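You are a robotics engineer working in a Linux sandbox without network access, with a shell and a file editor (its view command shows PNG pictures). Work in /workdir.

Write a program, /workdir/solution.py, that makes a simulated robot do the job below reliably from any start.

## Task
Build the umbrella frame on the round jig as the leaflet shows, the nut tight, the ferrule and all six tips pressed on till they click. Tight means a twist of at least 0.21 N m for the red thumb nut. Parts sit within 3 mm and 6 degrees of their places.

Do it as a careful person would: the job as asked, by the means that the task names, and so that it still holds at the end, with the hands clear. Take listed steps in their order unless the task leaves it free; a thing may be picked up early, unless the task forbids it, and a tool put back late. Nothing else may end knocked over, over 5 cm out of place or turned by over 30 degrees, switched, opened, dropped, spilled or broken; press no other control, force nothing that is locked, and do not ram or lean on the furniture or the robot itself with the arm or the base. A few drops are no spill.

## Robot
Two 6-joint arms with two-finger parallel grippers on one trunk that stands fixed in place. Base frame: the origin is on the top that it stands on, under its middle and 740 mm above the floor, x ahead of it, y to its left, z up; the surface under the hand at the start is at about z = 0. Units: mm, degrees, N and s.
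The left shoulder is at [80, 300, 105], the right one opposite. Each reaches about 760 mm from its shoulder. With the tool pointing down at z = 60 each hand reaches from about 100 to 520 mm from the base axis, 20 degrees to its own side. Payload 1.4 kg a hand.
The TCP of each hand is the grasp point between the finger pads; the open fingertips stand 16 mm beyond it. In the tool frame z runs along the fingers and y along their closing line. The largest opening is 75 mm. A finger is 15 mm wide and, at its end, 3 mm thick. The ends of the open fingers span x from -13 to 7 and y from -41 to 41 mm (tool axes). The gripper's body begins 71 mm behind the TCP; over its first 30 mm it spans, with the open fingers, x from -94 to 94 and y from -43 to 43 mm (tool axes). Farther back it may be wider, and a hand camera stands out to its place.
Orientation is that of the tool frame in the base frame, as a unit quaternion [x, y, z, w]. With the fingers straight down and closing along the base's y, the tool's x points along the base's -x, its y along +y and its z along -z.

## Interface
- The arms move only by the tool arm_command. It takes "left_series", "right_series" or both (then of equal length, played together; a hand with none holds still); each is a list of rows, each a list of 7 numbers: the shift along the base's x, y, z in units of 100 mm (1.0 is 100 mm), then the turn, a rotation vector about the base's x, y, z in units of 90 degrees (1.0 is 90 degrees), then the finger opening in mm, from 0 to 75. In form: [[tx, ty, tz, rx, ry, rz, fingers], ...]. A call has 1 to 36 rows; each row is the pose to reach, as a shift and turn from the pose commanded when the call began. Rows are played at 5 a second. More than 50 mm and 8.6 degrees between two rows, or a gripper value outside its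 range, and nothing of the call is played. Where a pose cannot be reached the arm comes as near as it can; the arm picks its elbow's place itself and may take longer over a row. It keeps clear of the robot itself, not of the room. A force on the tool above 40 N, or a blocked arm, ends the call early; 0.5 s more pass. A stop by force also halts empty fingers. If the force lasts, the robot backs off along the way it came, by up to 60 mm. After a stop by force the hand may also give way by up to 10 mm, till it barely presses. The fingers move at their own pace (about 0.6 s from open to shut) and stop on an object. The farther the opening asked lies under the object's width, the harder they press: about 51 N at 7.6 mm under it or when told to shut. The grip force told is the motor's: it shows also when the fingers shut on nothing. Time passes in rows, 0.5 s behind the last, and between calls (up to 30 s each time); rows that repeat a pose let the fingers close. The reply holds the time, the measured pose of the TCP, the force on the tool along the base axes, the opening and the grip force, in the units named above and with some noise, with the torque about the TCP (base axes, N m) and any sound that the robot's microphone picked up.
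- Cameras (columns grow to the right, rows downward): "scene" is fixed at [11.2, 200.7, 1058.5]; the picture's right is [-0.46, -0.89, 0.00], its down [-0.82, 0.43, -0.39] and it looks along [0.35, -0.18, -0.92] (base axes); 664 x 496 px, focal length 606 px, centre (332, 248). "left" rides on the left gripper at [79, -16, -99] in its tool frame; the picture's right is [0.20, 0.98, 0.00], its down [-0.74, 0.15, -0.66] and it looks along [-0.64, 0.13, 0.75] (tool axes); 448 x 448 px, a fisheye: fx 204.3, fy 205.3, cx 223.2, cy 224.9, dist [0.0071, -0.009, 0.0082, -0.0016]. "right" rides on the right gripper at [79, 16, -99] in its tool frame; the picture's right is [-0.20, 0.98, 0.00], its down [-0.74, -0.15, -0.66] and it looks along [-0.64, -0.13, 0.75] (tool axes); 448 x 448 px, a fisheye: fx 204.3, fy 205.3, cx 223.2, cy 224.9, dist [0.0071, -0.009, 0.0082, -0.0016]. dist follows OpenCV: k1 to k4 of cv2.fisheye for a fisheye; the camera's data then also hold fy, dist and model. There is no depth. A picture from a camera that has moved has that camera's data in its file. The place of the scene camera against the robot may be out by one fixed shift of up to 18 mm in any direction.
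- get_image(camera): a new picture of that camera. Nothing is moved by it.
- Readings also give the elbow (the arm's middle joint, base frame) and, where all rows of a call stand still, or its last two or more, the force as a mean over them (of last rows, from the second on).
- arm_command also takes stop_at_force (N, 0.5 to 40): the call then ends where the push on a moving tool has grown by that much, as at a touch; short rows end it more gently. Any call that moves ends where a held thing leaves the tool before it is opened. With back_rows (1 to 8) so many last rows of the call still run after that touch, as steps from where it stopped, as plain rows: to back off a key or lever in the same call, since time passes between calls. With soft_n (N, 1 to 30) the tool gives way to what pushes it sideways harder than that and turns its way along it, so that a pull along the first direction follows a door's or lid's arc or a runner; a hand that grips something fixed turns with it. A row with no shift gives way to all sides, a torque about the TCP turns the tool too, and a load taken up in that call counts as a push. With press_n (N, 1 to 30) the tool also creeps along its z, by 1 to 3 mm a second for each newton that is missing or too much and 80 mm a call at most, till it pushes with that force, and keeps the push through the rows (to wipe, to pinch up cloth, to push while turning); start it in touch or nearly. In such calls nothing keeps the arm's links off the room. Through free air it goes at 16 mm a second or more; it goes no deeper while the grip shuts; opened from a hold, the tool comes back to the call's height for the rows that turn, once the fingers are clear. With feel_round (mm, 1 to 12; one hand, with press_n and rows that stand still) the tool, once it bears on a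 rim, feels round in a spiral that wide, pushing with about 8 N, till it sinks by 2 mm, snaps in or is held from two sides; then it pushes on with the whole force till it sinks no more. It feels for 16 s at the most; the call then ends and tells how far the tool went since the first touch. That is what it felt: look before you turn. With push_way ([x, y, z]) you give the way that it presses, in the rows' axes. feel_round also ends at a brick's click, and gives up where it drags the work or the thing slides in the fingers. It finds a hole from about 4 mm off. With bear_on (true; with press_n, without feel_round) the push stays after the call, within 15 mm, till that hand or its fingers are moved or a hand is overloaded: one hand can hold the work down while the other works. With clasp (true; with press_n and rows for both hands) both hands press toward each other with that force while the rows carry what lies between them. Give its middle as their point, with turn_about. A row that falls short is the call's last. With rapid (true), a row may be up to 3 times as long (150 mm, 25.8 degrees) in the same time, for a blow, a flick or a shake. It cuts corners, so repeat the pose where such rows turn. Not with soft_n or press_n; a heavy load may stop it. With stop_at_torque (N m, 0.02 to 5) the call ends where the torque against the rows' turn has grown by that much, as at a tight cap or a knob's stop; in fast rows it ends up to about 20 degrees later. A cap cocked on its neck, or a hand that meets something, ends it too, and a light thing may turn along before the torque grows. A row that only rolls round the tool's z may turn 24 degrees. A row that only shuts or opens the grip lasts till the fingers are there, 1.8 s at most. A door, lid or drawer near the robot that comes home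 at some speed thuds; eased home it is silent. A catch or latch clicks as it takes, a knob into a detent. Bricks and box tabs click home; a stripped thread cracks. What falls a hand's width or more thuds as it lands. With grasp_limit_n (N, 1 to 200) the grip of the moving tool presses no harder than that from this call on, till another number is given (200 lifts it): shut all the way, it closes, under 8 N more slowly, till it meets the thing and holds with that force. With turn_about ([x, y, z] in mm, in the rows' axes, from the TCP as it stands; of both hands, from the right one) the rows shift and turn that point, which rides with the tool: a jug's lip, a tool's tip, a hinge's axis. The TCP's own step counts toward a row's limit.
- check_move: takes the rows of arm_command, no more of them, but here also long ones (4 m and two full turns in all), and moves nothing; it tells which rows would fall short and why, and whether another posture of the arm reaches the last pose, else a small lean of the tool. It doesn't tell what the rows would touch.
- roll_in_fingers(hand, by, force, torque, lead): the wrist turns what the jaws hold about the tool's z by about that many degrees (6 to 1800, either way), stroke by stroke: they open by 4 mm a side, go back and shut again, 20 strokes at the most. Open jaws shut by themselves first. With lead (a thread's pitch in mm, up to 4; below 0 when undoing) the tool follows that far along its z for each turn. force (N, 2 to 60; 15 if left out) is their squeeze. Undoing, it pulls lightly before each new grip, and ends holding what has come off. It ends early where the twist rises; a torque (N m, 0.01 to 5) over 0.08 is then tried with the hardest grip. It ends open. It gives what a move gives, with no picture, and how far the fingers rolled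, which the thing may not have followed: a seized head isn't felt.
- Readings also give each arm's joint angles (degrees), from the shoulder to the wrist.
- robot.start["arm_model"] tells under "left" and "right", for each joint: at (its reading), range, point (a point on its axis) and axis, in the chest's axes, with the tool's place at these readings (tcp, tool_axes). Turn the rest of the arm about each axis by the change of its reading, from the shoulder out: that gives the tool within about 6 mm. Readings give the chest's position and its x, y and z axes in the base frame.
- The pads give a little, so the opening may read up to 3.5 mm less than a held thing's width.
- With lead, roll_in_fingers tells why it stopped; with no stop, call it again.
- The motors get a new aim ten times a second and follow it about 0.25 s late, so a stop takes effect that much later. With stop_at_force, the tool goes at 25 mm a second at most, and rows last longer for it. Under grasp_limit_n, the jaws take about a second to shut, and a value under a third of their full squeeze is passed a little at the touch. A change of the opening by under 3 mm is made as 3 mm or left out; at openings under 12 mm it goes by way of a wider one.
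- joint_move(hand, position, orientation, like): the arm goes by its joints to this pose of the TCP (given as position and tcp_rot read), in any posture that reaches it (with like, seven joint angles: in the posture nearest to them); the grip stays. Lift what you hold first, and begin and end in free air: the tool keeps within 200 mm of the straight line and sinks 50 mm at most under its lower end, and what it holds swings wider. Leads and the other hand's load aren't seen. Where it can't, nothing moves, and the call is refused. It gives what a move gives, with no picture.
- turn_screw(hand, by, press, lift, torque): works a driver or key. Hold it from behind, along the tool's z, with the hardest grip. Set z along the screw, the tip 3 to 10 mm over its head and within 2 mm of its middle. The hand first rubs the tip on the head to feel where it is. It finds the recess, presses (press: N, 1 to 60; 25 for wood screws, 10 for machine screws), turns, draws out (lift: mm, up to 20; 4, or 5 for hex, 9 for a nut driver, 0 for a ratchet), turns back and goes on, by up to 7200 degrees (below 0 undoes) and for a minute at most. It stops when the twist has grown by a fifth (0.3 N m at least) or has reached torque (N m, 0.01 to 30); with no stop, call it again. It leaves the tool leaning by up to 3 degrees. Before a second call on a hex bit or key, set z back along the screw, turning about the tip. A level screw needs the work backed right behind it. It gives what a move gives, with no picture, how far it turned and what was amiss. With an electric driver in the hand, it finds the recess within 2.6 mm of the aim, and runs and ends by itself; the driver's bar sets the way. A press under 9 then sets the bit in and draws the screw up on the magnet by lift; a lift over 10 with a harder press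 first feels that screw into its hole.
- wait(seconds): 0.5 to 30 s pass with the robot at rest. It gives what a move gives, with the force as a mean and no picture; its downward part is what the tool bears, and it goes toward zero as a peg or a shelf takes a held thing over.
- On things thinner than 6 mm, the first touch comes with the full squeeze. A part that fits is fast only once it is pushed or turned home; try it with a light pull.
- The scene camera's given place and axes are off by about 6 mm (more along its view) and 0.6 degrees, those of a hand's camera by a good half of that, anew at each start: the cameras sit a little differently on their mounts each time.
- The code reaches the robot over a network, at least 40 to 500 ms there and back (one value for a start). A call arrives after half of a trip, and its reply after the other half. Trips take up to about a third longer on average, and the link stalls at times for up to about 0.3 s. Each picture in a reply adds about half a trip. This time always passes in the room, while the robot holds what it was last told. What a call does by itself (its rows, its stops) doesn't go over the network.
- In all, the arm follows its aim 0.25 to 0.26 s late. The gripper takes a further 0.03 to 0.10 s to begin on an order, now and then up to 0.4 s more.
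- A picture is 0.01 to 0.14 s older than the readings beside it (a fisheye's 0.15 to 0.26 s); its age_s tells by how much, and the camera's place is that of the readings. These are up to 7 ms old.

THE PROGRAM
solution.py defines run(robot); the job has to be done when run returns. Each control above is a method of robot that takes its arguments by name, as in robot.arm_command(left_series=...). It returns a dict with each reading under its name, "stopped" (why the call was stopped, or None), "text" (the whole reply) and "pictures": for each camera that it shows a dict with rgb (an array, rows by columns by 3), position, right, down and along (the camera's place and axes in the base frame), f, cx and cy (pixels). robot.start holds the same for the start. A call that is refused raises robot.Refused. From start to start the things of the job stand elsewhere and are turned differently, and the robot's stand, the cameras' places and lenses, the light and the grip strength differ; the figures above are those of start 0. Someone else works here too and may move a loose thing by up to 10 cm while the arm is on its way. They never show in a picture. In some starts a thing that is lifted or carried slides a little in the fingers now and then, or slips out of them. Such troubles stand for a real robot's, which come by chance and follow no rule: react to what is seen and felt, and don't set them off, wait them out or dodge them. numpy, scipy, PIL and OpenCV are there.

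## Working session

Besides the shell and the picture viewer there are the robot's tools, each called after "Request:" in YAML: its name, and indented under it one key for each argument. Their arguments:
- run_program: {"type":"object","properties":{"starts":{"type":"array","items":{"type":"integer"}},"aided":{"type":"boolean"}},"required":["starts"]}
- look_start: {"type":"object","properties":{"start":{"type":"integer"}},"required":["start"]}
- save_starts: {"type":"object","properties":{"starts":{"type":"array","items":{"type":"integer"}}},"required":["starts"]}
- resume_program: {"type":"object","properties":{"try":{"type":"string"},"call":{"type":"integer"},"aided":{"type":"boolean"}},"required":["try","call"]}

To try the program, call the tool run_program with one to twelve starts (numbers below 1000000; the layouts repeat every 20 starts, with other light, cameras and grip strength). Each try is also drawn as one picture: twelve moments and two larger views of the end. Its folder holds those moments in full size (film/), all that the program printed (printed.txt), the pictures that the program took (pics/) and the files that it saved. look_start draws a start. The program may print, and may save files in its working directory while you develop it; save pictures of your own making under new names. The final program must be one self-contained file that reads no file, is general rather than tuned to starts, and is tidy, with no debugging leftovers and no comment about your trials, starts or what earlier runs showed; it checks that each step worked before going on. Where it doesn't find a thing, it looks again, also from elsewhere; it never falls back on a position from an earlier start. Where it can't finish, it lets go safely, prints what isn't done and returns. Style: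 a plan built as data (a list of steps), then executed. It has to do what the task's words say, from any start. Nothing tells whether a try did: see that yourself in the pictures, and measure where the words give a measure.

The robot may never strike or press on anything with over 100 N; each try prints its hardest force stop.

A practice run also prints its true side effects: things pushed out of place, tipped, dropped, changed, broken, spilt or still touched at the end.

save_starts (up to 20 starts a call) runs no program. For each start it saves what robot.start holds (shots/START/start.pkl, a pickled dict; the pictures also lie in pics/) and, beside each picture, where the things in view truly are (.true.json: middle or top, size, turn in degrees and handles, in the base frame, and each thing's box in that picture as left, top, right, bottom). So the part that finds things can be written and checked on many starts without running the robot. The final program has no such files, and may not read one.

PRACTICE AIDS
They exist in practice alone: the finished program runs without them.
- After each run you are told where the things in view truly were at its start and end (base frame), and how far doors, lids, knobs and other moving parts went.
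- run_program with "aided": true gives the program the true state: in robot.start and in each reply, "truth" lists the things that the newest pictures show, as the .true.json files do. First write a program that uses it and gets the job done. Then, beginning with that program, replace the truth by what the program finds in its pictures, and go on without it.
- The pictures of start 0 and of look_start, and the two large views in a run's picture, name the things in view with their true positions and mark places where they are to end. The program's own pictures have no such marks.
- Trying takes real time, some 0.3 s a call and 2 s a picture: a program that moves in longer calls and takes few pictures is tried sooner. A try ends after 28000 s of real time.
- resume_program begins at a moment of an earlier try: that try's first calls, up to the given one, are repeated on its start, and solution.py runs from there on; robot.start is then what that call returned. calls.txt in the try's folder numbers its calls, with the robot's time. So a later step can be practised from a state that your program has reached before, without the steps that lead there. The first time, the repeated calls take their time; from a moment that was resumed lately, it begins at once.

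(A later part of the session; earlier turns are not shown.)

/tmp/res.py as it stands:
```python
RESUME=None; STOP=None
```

```bash
cd /workdir; ls; wc -l p[0-9]_*.py; cat build.sh rb.sh
```

```text
all20.sh
build.sh
c1.pkl
c1.py
c2.py
d1.py
d2.py
dev.py
dv.py
ex.py
f1.py
f2.py
g1.py
g2.py
g3.py
g4.py
k1.py
k2.py
k3.py
kin.py
l1.py
l2.py
l3.py
m1.py
m2.py
m3.py
montage.py
old
p1_geo.py
p2_fit.py
p3_models.py
p4_arm.py
p5_see.py
p6_plan.py
p7_work.py
pics
q1.py
q10.py
q11.py
q12.py
q13.py
q14.py
q15.py
q16.py
q17.py
q18.py
q19.py
q2.py
q20.py
q21.py
q22.py
q23.py
q24.py
q25.py
q26.py
q27.py
q28.py
q29.py
q3.py
q30.py
q31.py
q32.py
q33.py
q34.py
q35.py
q36.py
q37.py
q38.py
q39.py
q4.py
q40.py
q41.py
q42.py
q43.py
q5.py
q6.py
q7.py
q8.py
q9.py
rb.sh
runs
s1.py
shots
show.py
sim.py
sim2.py
solution.py
start0
t10.py
t2.py
t3.py
t4.py
t5.py
t6.py
t7.py
t8.py
t9.py
tdev.py
tlog.py
v
v1.py
v2.py
v3.py
v4.py
   356 p1_geo.py
   127 p2_fit.py
   161 p3_models.py
   423 p4_arm.py
   433 p5_see.py
   181 p6_plan.py
   717 p7_work.py
  2398 total
#!/bin/bash
# usage: [ALARM=s] build.sh file... ; concatenates into solution.py, dropping local imports; adds a watchdog unless ALARM=0
cat "$@" | ALARM=${ALARM:-900} python3 -c "
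import sys,re,os
out=[];skip=False
for l in sys.stdin:
    if l.startswith(\"if __name__\"): skip=True; continue
    if skip and (l.startswith(' ') or not l.strip()): continue
    skip=False
    if re.match(r'from (kin|ex|p\d\w*) import',l): continue
    out.append(l)
a=int(os.environ['ALARM'])
if a: out.append('''

import signal as _signal
def _late(*a): raise SystemExit('watchdog')
_signal.signal(_signal.SIGALRM,_late); _signal.alarm(%d)
'''%a)
open('/workdir/solution.py','w').write(''.join(out))"
#!/bin/bash
# [STOP=n] [TRIES=n] rb.sh [state.pkl] : dev build, for resuming if a state is given
if [ -n "$1" ]; then R="'$(ls /workdir/runs/$1)'"; else R=None; fi
echo "RESUME=$R; STOP=${STOP:-None}" > /tmp/res.py
ALARM=${ALARM:-1500} ./build.sh p[0-9]_*.py tdev.py /tmp/res.py ${TAIL:-t7.py} && python3 -c "import solution"
```

```bash
cd /workdir; cat p7_work.py
```

```text
from p6_plan import *


# ---------------------------------------------------------------- taking and setting down

IN_HAND = (1.0, 0.3, 1.5, 0.5, 2.0, 0.5)
PLAY = {SHAFT: (0.2, 0.2, 0.2, 0.3, 0.3, 1.5), CROWN: (0.2, 0.2, 0.3, 0.3, 0.3, 1.5), RIB: (0.6, 0.4, 0.4, 0.8, 0.6, 1.2)}


def feel_for_top(arm, T, height):
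    """Touches the top that should lie `height` below the fingers at pose T. Returns how much higher it is."""
    for depth in height + np.array([3, 5, 7]):
        arm.glide(shift(z=-depth) @ T, mm=3)
        if (arm.hand.pose - arm.aim())[2, 3] > 1.5:
            break
    return (arm.hand.pose - T)[2, 3] + height


def take(cell, carry):
    arm, part, kind, source = carry.arm, carry.part, carry.part.kind, carry.source
    park(cell.other(arm))
    way, hold = pose(source.way), carry.take_turn @ carry.hold
    arm.opening, cell.focus = source.width + SPARE_OPENING, part.middle()
    arm.travel(arm.backward(way @ part.pose @ hold))
    before = part.pose
    if not find_on_top(part, arm.picture(), cell.bodies):
        raise Setback(f"the {kind.name} is not where it was seen")
    say('take',kind.name,arm.name,CALLS[0],'match 1',motion(inverse(before)@part.pose).round(1))
    arm.retreat = [shift(z=8) @ way @ part.pose @ hold]
    arm.settle(shift(z=9) @ part.pose @ hold, Z, 1.2)
    if kind.rails:
        dz=feel_for_top(arm, part.pose @ hold, kind.rails + SPARE_HEIGHT); say('  top %.1f'%dz,arm.reading('ft_force'))
        part.pose = shift(z=dz) @ part.pose
    for lift in (0.7, 1.5, 2.3, 3.1) if kind.rails else [0]:
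        if kind.rails:
            arm.settle(shift(z=4 + lift) @ part.pose @ hold, Z, 1.0)
        arm.glide(shift(z=lift) @ part.pose @ hold, mm=3)
        say('  low %.1f'%(arm.hand.pose - part.pose @ hold)[2, 3])
        if kind.rails and (arm.hand.pose - part.pose @ hold)[2, 3] < 0.2 - SPARE_HEIGHT:
            continue
        miss = place(inverse(arm.hand.pose) @ part.pose, kind.holds[0]) - place(inverse(carry.hold), kind.holds[0])
        arm.grip(0)
        say('  miss',miss.round(1),'width',arm.width,'F',arm.reading('ft_force'))
        if arm.holds(kind) and arm.width < source.width + (5 if source.rough else 2):
            break
        arm.grip(source.width + SPARE_OPENING)
    else:
        raise Setback(f"the grip on the {kind.name} failed")
    cell.bodies.remove(part)
    arm.load, part.parent = part, arm.hand
    arm.carry = carry._replace(berth=Berth(kind, part.pose, None, source.way), put_turn=carry.take_turn)
    part.pose = part.expected = pose(miss * [1, 0, 1]) @ inverse(carry.hold)
    arm.withdraw()


def let_go(cell, arm, T, base):
    """Leaves the held part at pose T in the base's frame."""
    part = arm.load
    arm.load, part.parent, part.pose, part.expected = None, base, T, T
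    arm.grip(max(part.kind.width, arm.width) + SPARE_OPENING)
    cell.bodies.append(part)


SLIDES = [shift(z=np.arange(0, 23, 2)), combine(shift([-6, -3, 3, 6]), shift(z=np.arange(-6, 16, 3))),
          combine(shift(z=[0, 4, 8]), spin(Y, [-30, -20, -12, -6, 6, 12, 20, 30]))]
NEARBY = shift(*np.transpose(list(itertools.product((0, -7, 7), repeat=3))))
SWINGS = shift(-15.5) @ spin(Z, np.arange(-4.5, 4.6, 1.5)) @ shift(15.5)


def pivot_in_hand(arm):
    """Hangs the held part, as last known, from a frame between the pads whose z is the way that it would slide."""
    up = arm.hand.pose[2]
    pads = shift(z=10) @ spin(Y, np.degrees(np.arctan2(-up[0], -up[2])))
    arm.load.parent, arm.load.pose = Frame(pads, arm.hand), inverse(pads) @ arm.load.expected
    return arm.load.parent


def sights_of(cell, pictures, bodies, load=None):
    others = [*cell.bodies, load] if load else cell.bodies
    return [Sight(picture, body, [*picture.robot, *others]) for body in bodies for picture in pictures]


def edge_count(sights):
    return sum(len(sight.points) for sight in sights)


def joint_match(sights):
    return np.average([sight.match for sight in sights], weights=[len(sight.points) + 1 for sight in sights])


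def fits_from(starts, frame, sights, free):
    """Fits anew from each of these poses of one frame. Yields with the frames as fitted, and then puts them back."""
    before = {other: other.pose for other in free}
    for start in starts:
        frame.pose = start
        fit(sights, free, (4, 3, 2), 0.5)
        yield
        for other in free:
            other.pose = before[other]


def swing_of(rib):
    """How far the rib's end is from the middle line of its fork."""
    return place(inverse(rib.expected) @ rib.pose, 133 * X)[1]


def fit_swing(rib, sights, free):
    """A rib may lie aside in its fork: of the fits from several swings, it keeps the one that finds the most edges."""
    tries = [(sum(len(sight.points) * (sight.match - 0.4) for sight in sights) - 1.5 * abs(swing_of(rib)),
              [frame.pose for frame in free]) for _ in fits_from(rib.expected @ SWINGS, rib, sights, free)]
    for frame, T in zip(free, max(tries, key=lambda entry: entry[0])[1]):
        frame.pose = T
    fit(sights, free, (2, 1.5), 0.5)


def find_in_hand(cell, arm, pictures, cameras):
    """Tells whether the held part has slid in the fingers, and notes where it is now."""
    part, pivot, tries = arm.load, pivot_in_hand(arm), []
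    sights = sights_of(cell, pictures, [part], part)
    for slides in SLIDES:
        for _ in fits_from(pivot.expected @ slides, pivot, sights, {pivot: IN_HAND, **cameras}):
            moved = length(motion(inverse(pivot.expected) @ pivot.pose) * [2, 1, 1, 0.5, 0.5, 0.5])
            tries.append((joint_match(sights) - 0.004 * moved, moved, pivot.pose @ part.pose))
        match, moved, T = max(tries, key=lambda entry: entry[0])
        if match > 0.72:
            break
    slid = moved > 2 and match > max(tries[0][0] + 0.05, 0.5)
    if slid:
        say('  SLID',motion(shift(z=-10)@T@inverse(part.expected)@shift(z=10)).round(1),'%.2f %.2f'%(tries[0][0],match))
        part.parent, part.pose, part.expected = arm.hand, T, T
    return slid


def register(sights, frame):
    """Fits one frame; where that matches poorly, from places around its expected one, too.
    Returns False if the picture shows enough to tell that it does not match at all."""
    fit(sights, {frame: pose_spread(2.5, 0.5)}, (7, 4, 2))
    if edge_count(sights) < 30:
        return True
    tries = [(joint_match(sights) + 0.08, frame.pose)]
    for start in frame.expected @ NEARBY:
        if tries[-1][0] < 0.78:
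            frame.pose = start
            fit(sights, {frame: pose_spread(5, 1)}, (10, 7, 4, 2))
            tries.append((joint_match(sights), frame.pose))
    match, frame.pose = max(tries, key=lambda entry: entry[0])
    if len(tries) > 1: say('  register',CALLS[0],len(tries),'%.2f -> %.2f'%(tries[0][0]-0.08,match),motion(inverse(frame.expected)@frame.pose).round(1))
    return match > 0.6


def split_work(base):
    """The rib, if any, among the parts from `base` down to the jig, and the steady ones that bear it."""
    work = base.chain()
    ribs = [body for body in work[:-1] if body.kind is RIB]
    return (ribs[0], work[work.index(ribs[0]) + 1:]) if ribs else (None, work)


def find_work(cell, pictures, base, load=None):
    """Measures where the jig and the parts up to `base` are in the pictures' view of the room."""
    rib, steady = split_work(base)
    for body in base.chain()[:-1]:
        body.pose = body.expected
    register(sights_of(cell, pictures, steady, load), cell.jig)
    if rib:
        sights = sights_of(cell, pictures, [rib], load)
        fit_swing(rib, sights, {rib: PLAY[RIB]})
        if edge_count(sights) < 25 or joint_match(sights) < 0.55:
            rib.pose = rib.expected


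def find_witness(cell, pictures, base, load):
    """Measures from where the second picture was taken. Returns how uncertain that still is, if it matches."""
    camera, steady = pictures[1].parent, split_work(base)[1]
    if not register(sights_of(cell, pictures[1:], [load, *steady], load), camera):
        return {}
    known = fit(sights_of(cell, pictures, steady, load), {cell.jig: pose_spread(2, 0.4), camera: pose_spread(3, 0.7)}, (4, 2))
    return {camera: known[camera] + np.diag(pose_spread(0.3, 0.05) ** 2)}


def locate(cell, arm, part, spread):
    """Measures a part on the shaft by one hand's camera. Returns how well it matches."""
    pictures = [arm.picture()]
    find_work(cell, pictures, part)
    sights = sights_of(cell, pictures, part.chain())
    fit(sights, {part: spread, part.parent: PLAY[SHAFT], cell.jig: pose_spread(2, 0.4)}, (6, 4, 2, 1.5), 0.5)
    return sights[0].match


def watch(cell, arm, base=None, witness=None):
    """Measures the held part and the work that it goes on, by the hand's own camera and by the witness's."""
    part, work = arm.load, base.chain() if base else []
    pictures = [eye.picture() for eye in (arm, witness) if eye]
    if base:
        find_work(cell, pictures[:1], base, part)
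    cameras = find_witness(cell, pictures, base, part) if witness else {}
    if find_in_hand(cell, arm, pictures[:1 + len(cameras)], cameras) and witness:
        cameras = find_witness(cell, pictures, base, part)
    del pictures[1 + len(cameras):]
    free = {pivot_in_hand(arm): IN_HAND, **{camera: pose_spread(3, 0.7) for camera in cameras},
            **{body: PLAY[body.kind] if body.parent else pose_spread(2, 0.4) for body in work}}
    of_part, of_base, of_rest = (sights_of(cell, pictures, bodies, part) for bodies in ([part], work[:1], work[1:]))
    if cameras and base is split_work(base)[0]:
        fit_swing(base, of_part + of_base + of_rest, free)
    else:
        fit(of_part + of_base + of_rest, free, (4, 3, 2, 1.5), 0.5)
    part.hang(arm.hand)
    if cameras and joint_match([of_part[1], of_base[1]]) > 0.7:
        witness.bias = inverse(witness.forward(witness.joints())) @ witness.hand.pose
    for p in pictures: p.scene=[(b.shape,b.world()) for b in [part,*work]+[b for b in cell.bodies if b not in work]]; p.n=1+len(work)
    if joint_match(of_part) < 0.45:
        raise Setback(f"the {part.kind.name} does not show in the hand")
    if edge_count(of_base) > 30 and max(sight.match for sight in of_base) < 0.35:
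        raise Setback(f"what the {part.kind.name} goes on is out of its place")
    return [sight.match for sight in of_part + of_base + of_rest]


def set_down(cell, carry):
    """Sets the held part on the table. One that was taken in a rough grip is looked for afterwards."""
    arm, berth, part = carry.arm, carry.berth, carry.part
    goal = berth.pose @ carry.put_turn
    arm.travel(arm.backward(pose(berth.way) @ goal @ inverse(part.pose)))
    if not carry.source.rough:
        watch(cell, arm)
    arm.retreat = [pose(berth.way + 8 * Z) @ goal @ inverse(part.pose)]
    arm.settle(shift(z=9) @ goal @ inverse(part.pose), Z, 1.5)
    arm.glide(shift(z=-1) @ goal @ inverse(part.pose), mm=3)
    say('  set down',motion(inverse(goal)@part.world()).round(1),arm.reading('ft_force'))
    let_go(cell, arm, goal, None)
    arm.withdraw()
    if carry.source.rough:
        pictures = look(cell, part.middle(), 170)
        cell.bodies.remove(part)
        take_stock(cell, pictures, [part.middle()])


# ---------------------------------------------------------------- mounting

class Fitting:
    """A held part on its way into its seat. Distances count outward from the seat, along its z."""

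    def __init__(self, cell, carry, base, step):
        self.cell, self.arm, self.part, self.turn = cell, carry.arm, carry.arm.load, carry.put_turn
        self.base, self.step, self.witness = base, step, None

    def seat(self):
        return self.base.world() @ self.step.seat

    def way(self):
        return self.seat()[:3, 2]

    def tool(self, distance, aside=(0, 0)):
        return self.seat() @ shift(*aside, distance) @ self.turn @ inverse(self.part.pose)

    def offset(self):
        return motion(inverse(self.seat()) @ self.part.world() @ inverse(self.turn))

    def advance(self, mm, pace=2.0):
        self.arm.retreat = [pose((self.step.clear + 22 - self.offset()[2]) * self.way()) @ self.arm.aim()]
        self.arm.glide(pose(-mm * self.way()) @ self.arm.aim(), mm=pace)

    def watch(self):
        matches = watch(self.cell, self.arm, self.base, self.witness)
        say('  watch',CALLS[0],' '.join('%d'%(m*100) for m in matches),(self.offset()-[0,0,self.step.mouth,0,0,0]).round(1),'inhand',motion(self.part.pose@inverse(self.part.expected))[[0,1,2,4]].round(1),true_note(self))

    def post_witness(self):
        """Brings the other hand's camera to where it best adds to what the hand's own camera will show."""
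        cell, arm, step = self.cell, self.arm, self.step
        other = cell.other(arm)
        far, near = (arm.backward(self.tool(distance)) for distance in (step.mouth, 0))
        pushing = near + arm.strain(near, self.seat()[:3, 3], -step.force * self.way()) * np.array([[0], [0.7], [1.4]])
        arm.claims = [far, *pushing]
        hand = Body(arm.hand.shape, self.tool(step.mouth + 4))
        part = Part(self.part.kind, hand.pose @ self.part.pose)

        def sight(eye, tool, body):
            blockers = [hand, part, Body(eye.hand.shape, tool), *cell.bodies, *(arm.limbs() if eye is other else ())]
            return Sight(eye.lens.copy(tool @ eye.mount, None), body, blockers)

        def doubt(tool):
            """What would stay unknown of both parts' places; a view counts less if it has little of the jig to go by."""
            spread = sum(np.trace(np.linalg.inv(known[body] + sight(other, tool, body).information())) for body in known)
            return spread * (1 + 2 * np.exp(-sight(other, tool, cell.jig).select({}) / 60))

        known = {body: sight(arm, hand.pose, body).information() + np.eye(3) for body in (part, self.base)}
        postures = (q for q in clear_ones(cell, other, side_views(other, place(self.seat(), step.mouth * Z)), 12)
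                    if all(length(q - bad) > 30 for bad in other.shunned))
        doubts = [(doubt(other.forward(q)), k, q) for k, q in enumerate(itertools.islice(postures, 80))]
        arm.claims = []
        if doubts:
            say('  witness',len(doubts),'%.2f -> %.2f'%(np.trace(np.linalg.inv(known[part]))**.5,min(doubts)[0]**.5),min(doubts)[1],min(doubts)[2].round(),((other.forward(min(doubts)[2])@other.mount)[:3,3]-place(self.seat(),step.mouth*Z)).round())
            other.travel(min(doubts)[2])
            self.witness = other

    def line_up(self, aside=(0, 0)):
        for _ in range(3):
            self.arm.settle(self.tool(self.step.mouth + 4, aside), self.way(), 1.5)
            self.watch()
            miss = length(self.offset()[:2] - aside)
            if miss < 2:
                break
        if miss > 0.7:
            self.arm.settle(self.tool(self.step.mouth + 4, aside), self.way(), 0.7)

    def come_near(self):
        arm, step = self.arm, self.step
        arm.travel(arm.backward(self.tool(step.clear + 22)))
        self.post_witness()
        arm.retreat = [arm.aim()]
< truncated lines 309-395 >
...berth, holds, [body for body in cell.bodies if body is not part])
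        say('press',self.part,arm.name,arm.backward(tool).round(),arm.strength(arm.backward(tool),berth.pose[:3,3],-Z))
        park(cell.other(arm))
        arm.opening, hold = part.kind.width + SPARE_OPENING, inverse(part.world()) @ tool
        arm.travel(arm.backward(pose(berth.way) @ tool))
        match = locate(cell, arm, part, (0.3, 0.3, 1.5, 1, 1, 0.01))
        say('  seen',match,motion(inverse(tool)@part.world()@hold).round(1))
        if match < 0.45:
            raise Setback(f"the {self.part} does not show in its place")
        arm.retreat = [arm.aim()]
        arm.settle(shift(z=5) @ part.world() @ hold, Z, 0.8)
        arm.glide(part.world() @ hold, mm=2)
        arm.grip(0)
        if not (arm.holds(part.kind) and push(arm, place(part.world(), 16 * Z), -Z, self.force)):
            raise Setback(f"the {self.part} did not click")
        cell.done.add(self.name)
        part.pose = part.expected = part.expected @ shift(z=-2.5)
        arm.grip(part.kind.width + SPARE_OPENING)
        arm.withdraw()


def mounted_ribs(cell):
    return [part for part in cell.placed.values() if part.parent and part.kind is RIB]


def swings(cell, pictures):
    """How far aside each rib lies, of those that the pictures show; one that has its tip on is judged by that."""
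    found = {}
    for rib in mounted_ribs(cell):
        find_work(cell, pictures, rib)
        of_rib = sights_of(cell, pictures, [rib])
        of_tip = sights_of(cell, pictures, [body for body in cell.bodies if body.parent is rib])
        fit_swing(rib, of_rib + of_tip, {rib: PLAY[RIB]})
        if edge_count(of_tip or of_rib) > 25 and joint_match(of_rib + of_tip) > 0.6:
            found[rib] = swing_of(rib)
        rib.pose = rib.expected
    say('  swings',CALLS[0],[round(float(found[r]),1) if r in found else None for r in mounted_ribs(cell)])
    return found


class Straighten(collections.namedtuple("Straighten", "name within")):
    """Brings ribs that lie aside back to the middle of their forks, by pinching them there."""

    def run(self, cell):
        found = {}
        for turn in (None, -50, 50) * 12:
            unknown = [rib for rib in mounted_ribs(cell) if rib not in found]
            if unknown:
                spot = place(unknown[0].world(), (80 if found else 0) * X)
                found.update(swings(cell, look(cell, spot, 220, elevation=80, turn=turn)))
                continue
            rib = max(found, key=lambda rib: abs(found[rib]))
            if abs(found.pop(rib)) < self.within:
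                return
            self.pinch(cell, rib)
        raise Setback("the ribs do not stay in the middle of their forks")

    @staticmethod
    def pinch(cell, rib):
        berth = Berth(RIB, rib.world(), np.eye(4)[None], 25 * Z)
        holds = combine(shift([104, 64, 48]), spin(Z, [0, 180]), np.array([pinch(tilt, 4) for tilt in range(-42, 73, 6)]))
        arm, tool = best_tool(cell, berth, holds, [body for body in cell.bodies if body is not rib])
        park(cell.other(arm))
        arm.opening, hold = RIB.width + SPARE_OPENING + 4, inverse(rib.world()) @ tool
        arm.travel(arm.backward(pose(berth.way) @ tool))
        arm.retreat = [arm.aim()]
        arm.approach(shift(z=18) @ tool, Z)
        find_work(cell, [arm.picture()], rib.parent)
        arm.settle(rib.world() @ hold, Z, 0.7)
        arm.grip(RIB.width - 2)
        arm.grip(RIB.width + SPARE_OPENING)
        arm.withdraw()


def longest_stroke(cell, arm, hold, poses, bodies):
    """The longest clear turn of the hand round the nut at these poses, clockwise from above: its first and last heading."""
    yaws, costs = np.arange(0, -360, -5.0), np.zeros(72)
    for T in poses:
        berth = Berth(NUT, T, None, 6 * Z)
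        q, cost = berth.postures(arm, T @ spin(Z, yaws) @ hold)
        costs[np.isinf(cost) | (arm.slack(q).min(0) < 8)] = np.inf
        if np.isfinite(costs).any():
            costs[np.isfinite(costs)] += berth.crowding(cell, arm, q[:, np.isfinite(costs)], bodies)
    runs = [list(run) for clear, run in itertools.groupby(range(144), lambda i: costs[i % 72] < 1.5) if clear]
    run = max(runs, key=len, default=[0])
    return -5.0 * run[0], -5.0 * run[-1]


def nut_height(cell, arm, nut):
    """Measures how high the nut is on the shaft."""
    if locate(cell, arm, nut, (0.2, 0.2, 2, 0.3, 0.3, 0.01)) < 0.45:
        raise Setback("the nut does not show on the shaft")
    nut.pose = nut.expected = shift(z=nut.pose[2, 3])
    return nut.pose[2, 3]


def untwist(cell, arm, nut):
    """Tightening drags the frame round within its play in the jig; this turns it back gently by the nut."""
    arm.grip(0)
    for _ in range(5):
        twist = np.degrees(np.median([*swings(cell, [arm.picture()]).values()] or 0) / 148)
        if twist > -0.3:
            break
        rows = arm.rows_along([nut.world() @ spin(Z, -twist) @ inverse(nut.world()) @ arm.aim()], degrees=1)
        stop = arm.play(np.r_[rows, rows[-1:]], stop_at_torque=0.15)
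        say('  untwist %.1f'%twist,arm.reading('moment'),stop)
        if stop or abs(arm.reading("moment")[2]) > 0.2:
            break
    arm.grip(NUT.width + SPARE_OPENING)


class Tighten(collections.namedtuple("Tighten", "name nut height torque")):
    """Turns the nut down, stroke by stroke, till it is at that height on the shaft and twice resists with that torque."""

    def run(self, cell):
        nut, options = cell.placed[self.nut], []
        bodies, low = [body for body in cell.bodies if body is not nut], nut.parent.world() @ shift(z=self.height)
        for arm, tilt in itertools.product(cell.arms, range(0, 49, 6)):
            hold = pose(NUT.holds[0]) @ pinch(tilt, 5.5)
            first, last = longest_stroke(cell, arm, hold, [nut.world(), low], bodies)
            options.append((first - last - tilt / 2, arm, hold, first, last))
        _, arm, hold, first, last = max(options, key=lambda option: option[0])
        say('  strokes',arm.name,first,last,angle_between(hold[:3,2],-Z))
        if first - last < 30:
            raise Setback("there is no room to turn the nut")

        def tool(yaw):
            return nut.world() @ spin(Z, yaw) @ hold

        def arc(start, end, step):
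            return arm.backward(tool(np.linspace(start, end, int(abs(end - start) / step) + 2)[1:]))

        park(cell.other(arm))
        arm.opening, stops = NUT.width + SPARE_OPENING, 0
        arm.travel(arm.backward(shift(z=40) @ tool(first)))
        nut_height(cell, arm, nut)
        arm.retreat = [shift(z=40) @ tool(first)]
        arm.settle(shift(z=12) @ tool(first), Z, 1.2)
        arm.glide(tool(first), mm=3)
        for _ in range(int(5000 / (first - last))):
            gap = nut_height(cell, arm, nut) - self.height
            arm.grip(0)
            if not arm.holds(NUT):
                raise Setback("the grip on the nut failed")
            stop = arm.play(arc(first, last, 3 if gap < 1 else 7)[:36], stop_at_torque=self.torque)
            say('  stroke',CALLS[0],'gap %.2f'%gap,arm.reading('moment'),arm.reading('ft_force'),stop and stop[:18],cell.sounds)
            stops = stops + 1 if stop and "torque" in stop and gap < 1 else 0
            arm.grip(NUT.width + SPARE_OPENING)
            arm.retreat = [shift(z=40) @ arm.aim()]
            if stops == 2:
                cell.done.add(self.name)
                untwist(cell, arm, nut)
                return arm.withdraw()
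            arm.move(arc(first - (first + 20 - heading((inverse(nut.world()) @ arm.aim() @ inverse(hold))[:, 0])) % 360 + 20, first, 7.5))
            arm.retreat = [shift(z=40) @ arm.aim()]
        raise Setback("the nut does not get tight")


def shows_in_place(cell, part, arms):
    """Whether a mounted part shows in its seat, to the cameras of these arms or else from some other side."""
    views = itertools.chain(([arm.picture()] for arm in arms),
                            (look(cell, part.middle(), 190, elevation=55, turn=turn) for turn in (0, -60, 60)))
    for pictures in filter(None, views):
        find_work(cell, pictures, part)
        sights = sights_of(cell, pictures, [part])
        fit(sights, {part: (0.6, 0.6, 1.5, 1, 1, 1.5)}, (4, 3, 2), 0.5)
        say('  after',CALLS[0],'%.2f'%sights[0].match,len(sights[0].points),motion(inverse(part.expected)@part.pose).round(1))
        part.pose = part.expected
        if joint_match(sights) > 0.55:
            return True
    return False


class Mount(collections.namedtuple("Mount", "name kind base seat mouth clear finish force", defaults=[0])):
    """Mounts a part at `seat` in the frame of an earlier one. It meets its counterpart at the distance
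    `mouth` from the seat, and is free of it at the distance `clear`."""

    def berth(self, base):
        seat = base.world() @ self.seat
        return Berth(self.kind, seat, self.kind.turns, (self.clear + 22) * seat[:3, 2], self.force)

    def bring(self, cell):
        base = cell.placed[self.base]
        berth = self.berth(base)
        carry = plan_carry(cell, cell.loose(self.kind), berth)
        if carry.berth is not berth:
            take(cell, carry)
            set_down(cell, carry)
            carry = plan_carry(cell, cell.loose(self.kind), berth, stages=False)
        if np.isinf(carry.cost):
            cell.focus = carry.part.middle()
            raise Setback(f"no grip serves for the {self.name}")
        take(cell, carry)
        fitting, arm = Fitting(cell, carry, base, self), carry.arm
        try:
            fitting.come_near()
            gap = self.finish(fitting)
        except Setback:
            if arm.holds(self.kind) or self.force:
                raise
            gap = 0  # It has slipped out, and may have fallen into its seat.
        cell.placed[self.name], cell.focus = carry.part, arm.hand.pose[:3, 3] * [1, 1, 0]
        let_go(cell, arm, self.seat @ shift(z=gap), base)
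        arm.withdraw()
        return arm

    def run(self, cell):
        cell.jig.pose = cell.jig.expected
        arms = [] if self.name in cell.placed else [self.bring(cell)]
        if not shows_in_place(cell, cell.placed[self.name], arms):
            cell.bodies.remove(cell.placed.pop(self.name))
            raise Setback(f"the {self.name} did not stay in its place")
        for arm in arms:
            park(cell.other(arm))


class MakeRoom(collections.namedtuple("MakeRoom", "name coming later")):
    """Moves the parts of the later steps away from where the coming ones would bar the hand from them."""

    def run(self, cell):
        bases = dict(cell.placed)
        for step in self.coming:
            bases[step.name] = Part(step.kind, step.seat, bases[step.base])
        coming = [bases[step.name] for step in self.coming]
        for step in self.later:
            berth = step.berth(bases[step.base])
            for part in cell.loose(step.kind):
                if take_cost(cell, part, coming) >= max(take_cost(cell, part, []) + 1, 5):
                    carry = plan_carry(cell, [part], berth, direct=False, later=[b for b in coming if b is not bases.get(step.name)])
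                    if np.isfinite(carry.cost):
                        take(cell, carry)
                        set_down(cell, carry)


class Survey(collections.namedtuple("Survey", "name")):
    """Looks round, calibrates the arms on the jig and finds all the parts."""

    def run(self, cell):
        if not cell.jig:
            jig, samples = survey(cell)
            refine_calibration(cell, jig, samples)
            behind = jig.pose[:3, 3] + [200, 0, 80]
            overviews = [picture for picture in cell.pictures if picture.inside(picture.project(behind), 60)]
            cell.jig, cell.placed["jig"], jig.expected = jig, jig, jig.pose
            cell.bodies += [jig, find_leaflet(jig, overviews[::len(overviews) // 6 + 1])[1]]
        take_stock(cell, cell.pictures)
        cell.unseen = []


RIBS = [Mount(f"rib {k + 1}", RIB, "crown", spin(Z, 60 * k) @ shift(15.5, 0, 11), 9, 9, slide_home) for k in range(6)]
TOP = [Mount("cover", COVER, "shaft", shift(z=99), 41, 41, slide_home),
       Mount("washer", WASHER, "shaft", shift(z=107), 33, 33, slide_home),
       Mount("nut", NUT, "shaft", shift(z=115), 25, 25, set_on_thread),
       Mount("ferrule", FERRULE, "shaft", shift(z=128), 12, 12, set_on)]
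TIPS = [Mount(f"tip {k + 1}", TIP, f"rib {k + 1}", shift(120) @ spin(Y, 90), 13, 13, press_on, 10) for k in range(6)]
PLAN = [Survey("look round"),
        Mount("shaft", SHAFT, "jig", shift(z=15.2), 25, 25, slide_home),
        Mount("runner", RUNNER, "shaft", shift(z=31), 68, 109, slide_home),
        Mount("spacer", SPACER, "shaft", shift(z=63), 36, 77, slide_home),
        Mount("crown", CROWN, "shaft", shift(z=83), 16, 57, slide_home),
        MakeRoom("room for the ribs", RIBS + TIPS, TOP + TIPS[:1]), *RIBS, *TOP[:3], Tighten("nut tight", "nut", 115, 0.3), TOP[3],
        Press("ferrule home", "ferrule", 22), *TIPS, Straighten("ribs straight", 2.0)]
TRIES = 5


def free_hands(cell):
    """Brings the hands back into free air, empty; a held part is set down where it came from."""
    for arm in cell.arms:
        if arm.load and not arm.holds(arm.load.kind):
            arm.load, cell.focus = None, arm.hand.pose[:3, 3] * [1, 1, 0]
        if not arm.load and not arm.opening:
            arm.grip(arm.width + SPARE_OPENING)
        arm.withdraw()
    for arm in cell.arms:
        if arm.load:
            park(cell.other(arm))
            set_down(cell, arm.carry)


def recover(cell):
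    """After a setback: frees the hands, finds what has gone astray, and has the next try go another way."""
    for arm in cell.arms:
        arm.shunned.append(arm.goal)
    free_hands(cell)
    if cell.focus is not None:
        look_again(cell, cell.focus)


def attempt(cell, step):
    """Carries out a step, in several tries if need be. Returns whether it is done."""
    for again in [False] + [True] * (TRIES - 1):
        try:
            if again:
                recover(cell)
            if step.name not in cell.done:
                step.run(cell)
        except (Setback, ArithmeticError, LookupError, ValueError) as setback:
            print(f"{step.name}: {setback}")
            trouble(cell,step,setback)
        else:
            for arm in cell.arms:
                arm.shunned = []
            finished(cell,step)
            return True
    return step.name in cell.done


def stand_clear(cell):
    for _ in range(TRIES):
        try:
            free_hands(cell)
            for arm in cell.arms:
                park(arm)
            return
        except Setback as setback:
            print(f"standing clear: {setback}")


def run(robot):
    cell = Cell(robot)
    left = list(itertools.dropwhile(lambda step: attempt(cell, step), PLAN))
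    stand_clear(cell)
    print("Not done: " + ", ".join(step.name for step in left) if left else "The umbrella frame is built.")
```

```bash
cd /workdir; sed -n 300,400p p7_work.py
```

```text
                break
        if miss > 0.7:
            self.arm.settle(self.tool(self.step.mouth + 4, aside), self.way(), 0.7)

    def come_near(self):
        arm, step = self.arm, self.step
        arm.travel(arm.backward(self.tool(step.clear + 22)))
        self.post_witness()
        arm.retreat = [arm.aim()]
        arm.approach(self.tool(step.clear + 14), self.way())
        say('  first tilt %.0f'%angle_between(arm.aim()[:3,2],-Z),arm.goal.round())
        self.watch()
        if step.clear > step.mouth:
            arm.approach(self.tool(step.clear + 5), self.way())
            self.advance(step.clear - step.mouth - 8, 6)

    def entries(self, depth=4.0):
        """Leads the part into the mouth time after time, and yields whenever it has gone in that deep."""
        for aside in [(0, 0)] * 4 + [(1, 0), (-1, 0), (0, 1), (0, -1)]:
            self.line_up(aside)
            self.advance(self.offset()[2] - self.step.mouth + 8)
            say('  enter',(self.offset()-[0,0,self.step.mouth,0,0,0]).round(1),self.arm.reading('ft_force'),self.cell.sounds)
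            self.watch()
            if self.offset()[2] < self.step.mouth - depth:
                yield
        raise Setback(f"the {self.part.kind.name} does not go on")


def slide_home(fitting):
    next(fitting.entries())
    for _ in range(3):
        fitting.advance(fitting.offset()[2] + 1.5, 4)
        say('  home',fitting.offset().round(1),fitting.arm.reading('ft_force'),fitting.cell.sounds)
        if fitting.offset()[2] < 1.5:
            return 0
    raise Setback(f"the {fitting.part.kind.name} does not slide home")


def set_on_thread(fitting):
    next(fitting.entries())
    for _ in range(4):
        before = fitting.offset()[2]
        fitting.advance(4)
        say('  nut',fitting.offset().round(1),fitting.arm.reading('ft_force'),fitting.cell.sounds)
        if before - fitting.offset()[2] < 1.5:
            break
    fitting.watch()
    return fitting.offset()[2]


def set_on(fitting):
    next(fitting.entries())
    fitting.advance(fitting.offset()[2])
    return 2.5


def push(arm, point, way, usual):
    """Pushes along the way, harder and harder, till the part snaps home. Past the usual force the hand rocks,
    to free a part that jams. It gives up where the part is held back from the first, or by nothing at all."""
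    start, sounds = arm.aim(), arm.cell.sounds
    across = np.linalg.svd([way])[2][1:]
    sounds.clear()

    def gone():
        return (arm.hand.pose - start)[:3, 3] @ way

    def unstrained():
        return arm.backward(pose(np.clip(gone(), 0, 16) * way) @ start)

    for force in np.arange(4, arm.strength(arm.goal, point, way) + 3, 2):
        rocking = 3 * np.r_[across, -across] if force > usual else []
        q = unstrained()
        rows = arm.rows_through([q + arm.strain(q, point, force * way + aside) for aside in [*rocking, 0]], 15, 2)
        stop = arm.play(np.r_[rows, rows[-1:]])
        d=(arm.hand.pose-start)[:3,3]; F=np.array(arm.reading('ft_force'))
        say(' ',force,CALLS[0],'%.1f %.1f %.1f'%(d@way,length(d-d@way*way),length(turn_vector(inverse(start)@arm.hand.pose))),(arm.goal-arm.joints()).round(0),'F %.1f %.1f'%(-F@way,length(F-F@way*way)),sounds,stop or '')
        if "snap" in sounds or stop or gone() > 4 + force or (force > 7 and gone() < -0.7):
            break
    arm.play(arm.rows_through([arm.backward(pose(-2 * way) @ arm.forward(unstrained()))], 20, 4))
    return "snap" in sounds


def press_on(fitting):
    for _ in fitting.entries(1.8):
        if push(fitting.arm, place(fitting.part.world(), fitting.part.kind.holds[0]), -fitting.way(), fitting.step.force + 2):
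            return 0


class Press(collections.namedtuple("Press", "name part force")):
    """Grips a part that has been set on, from above, and pushes it down till it clicks."""

    def run(self, cell):
        part = cell.placed[self.part]
        berth = Berth(part.kind, part.world(), part.kind.turns, 30 * Z, self.force)
        holds = np.array([shift(z=16) @ pinch(tilt, 7) for tilt in range(-12, 43, 3)])
        arm, tool = best_tool(cell, berth, holds, [body for body in cell.bodies if body is not part])
        say('press',self.part,arm.name,arm.backward(tool).round(),arm.strength(arm.backward(tool),berth.pose[:3,3],-Z))
        park(cell.other(arm))
        arm.opening, hold = part.kind.width + SPARE_OPENING, inverse(part.world()) @ tool
        arm.travel(arm.backward(pose(berth.way) @ tool))
        match = locate(cell, arm, part, (0.3, 0.3, 1.5, 1, 1, 0.01))
```

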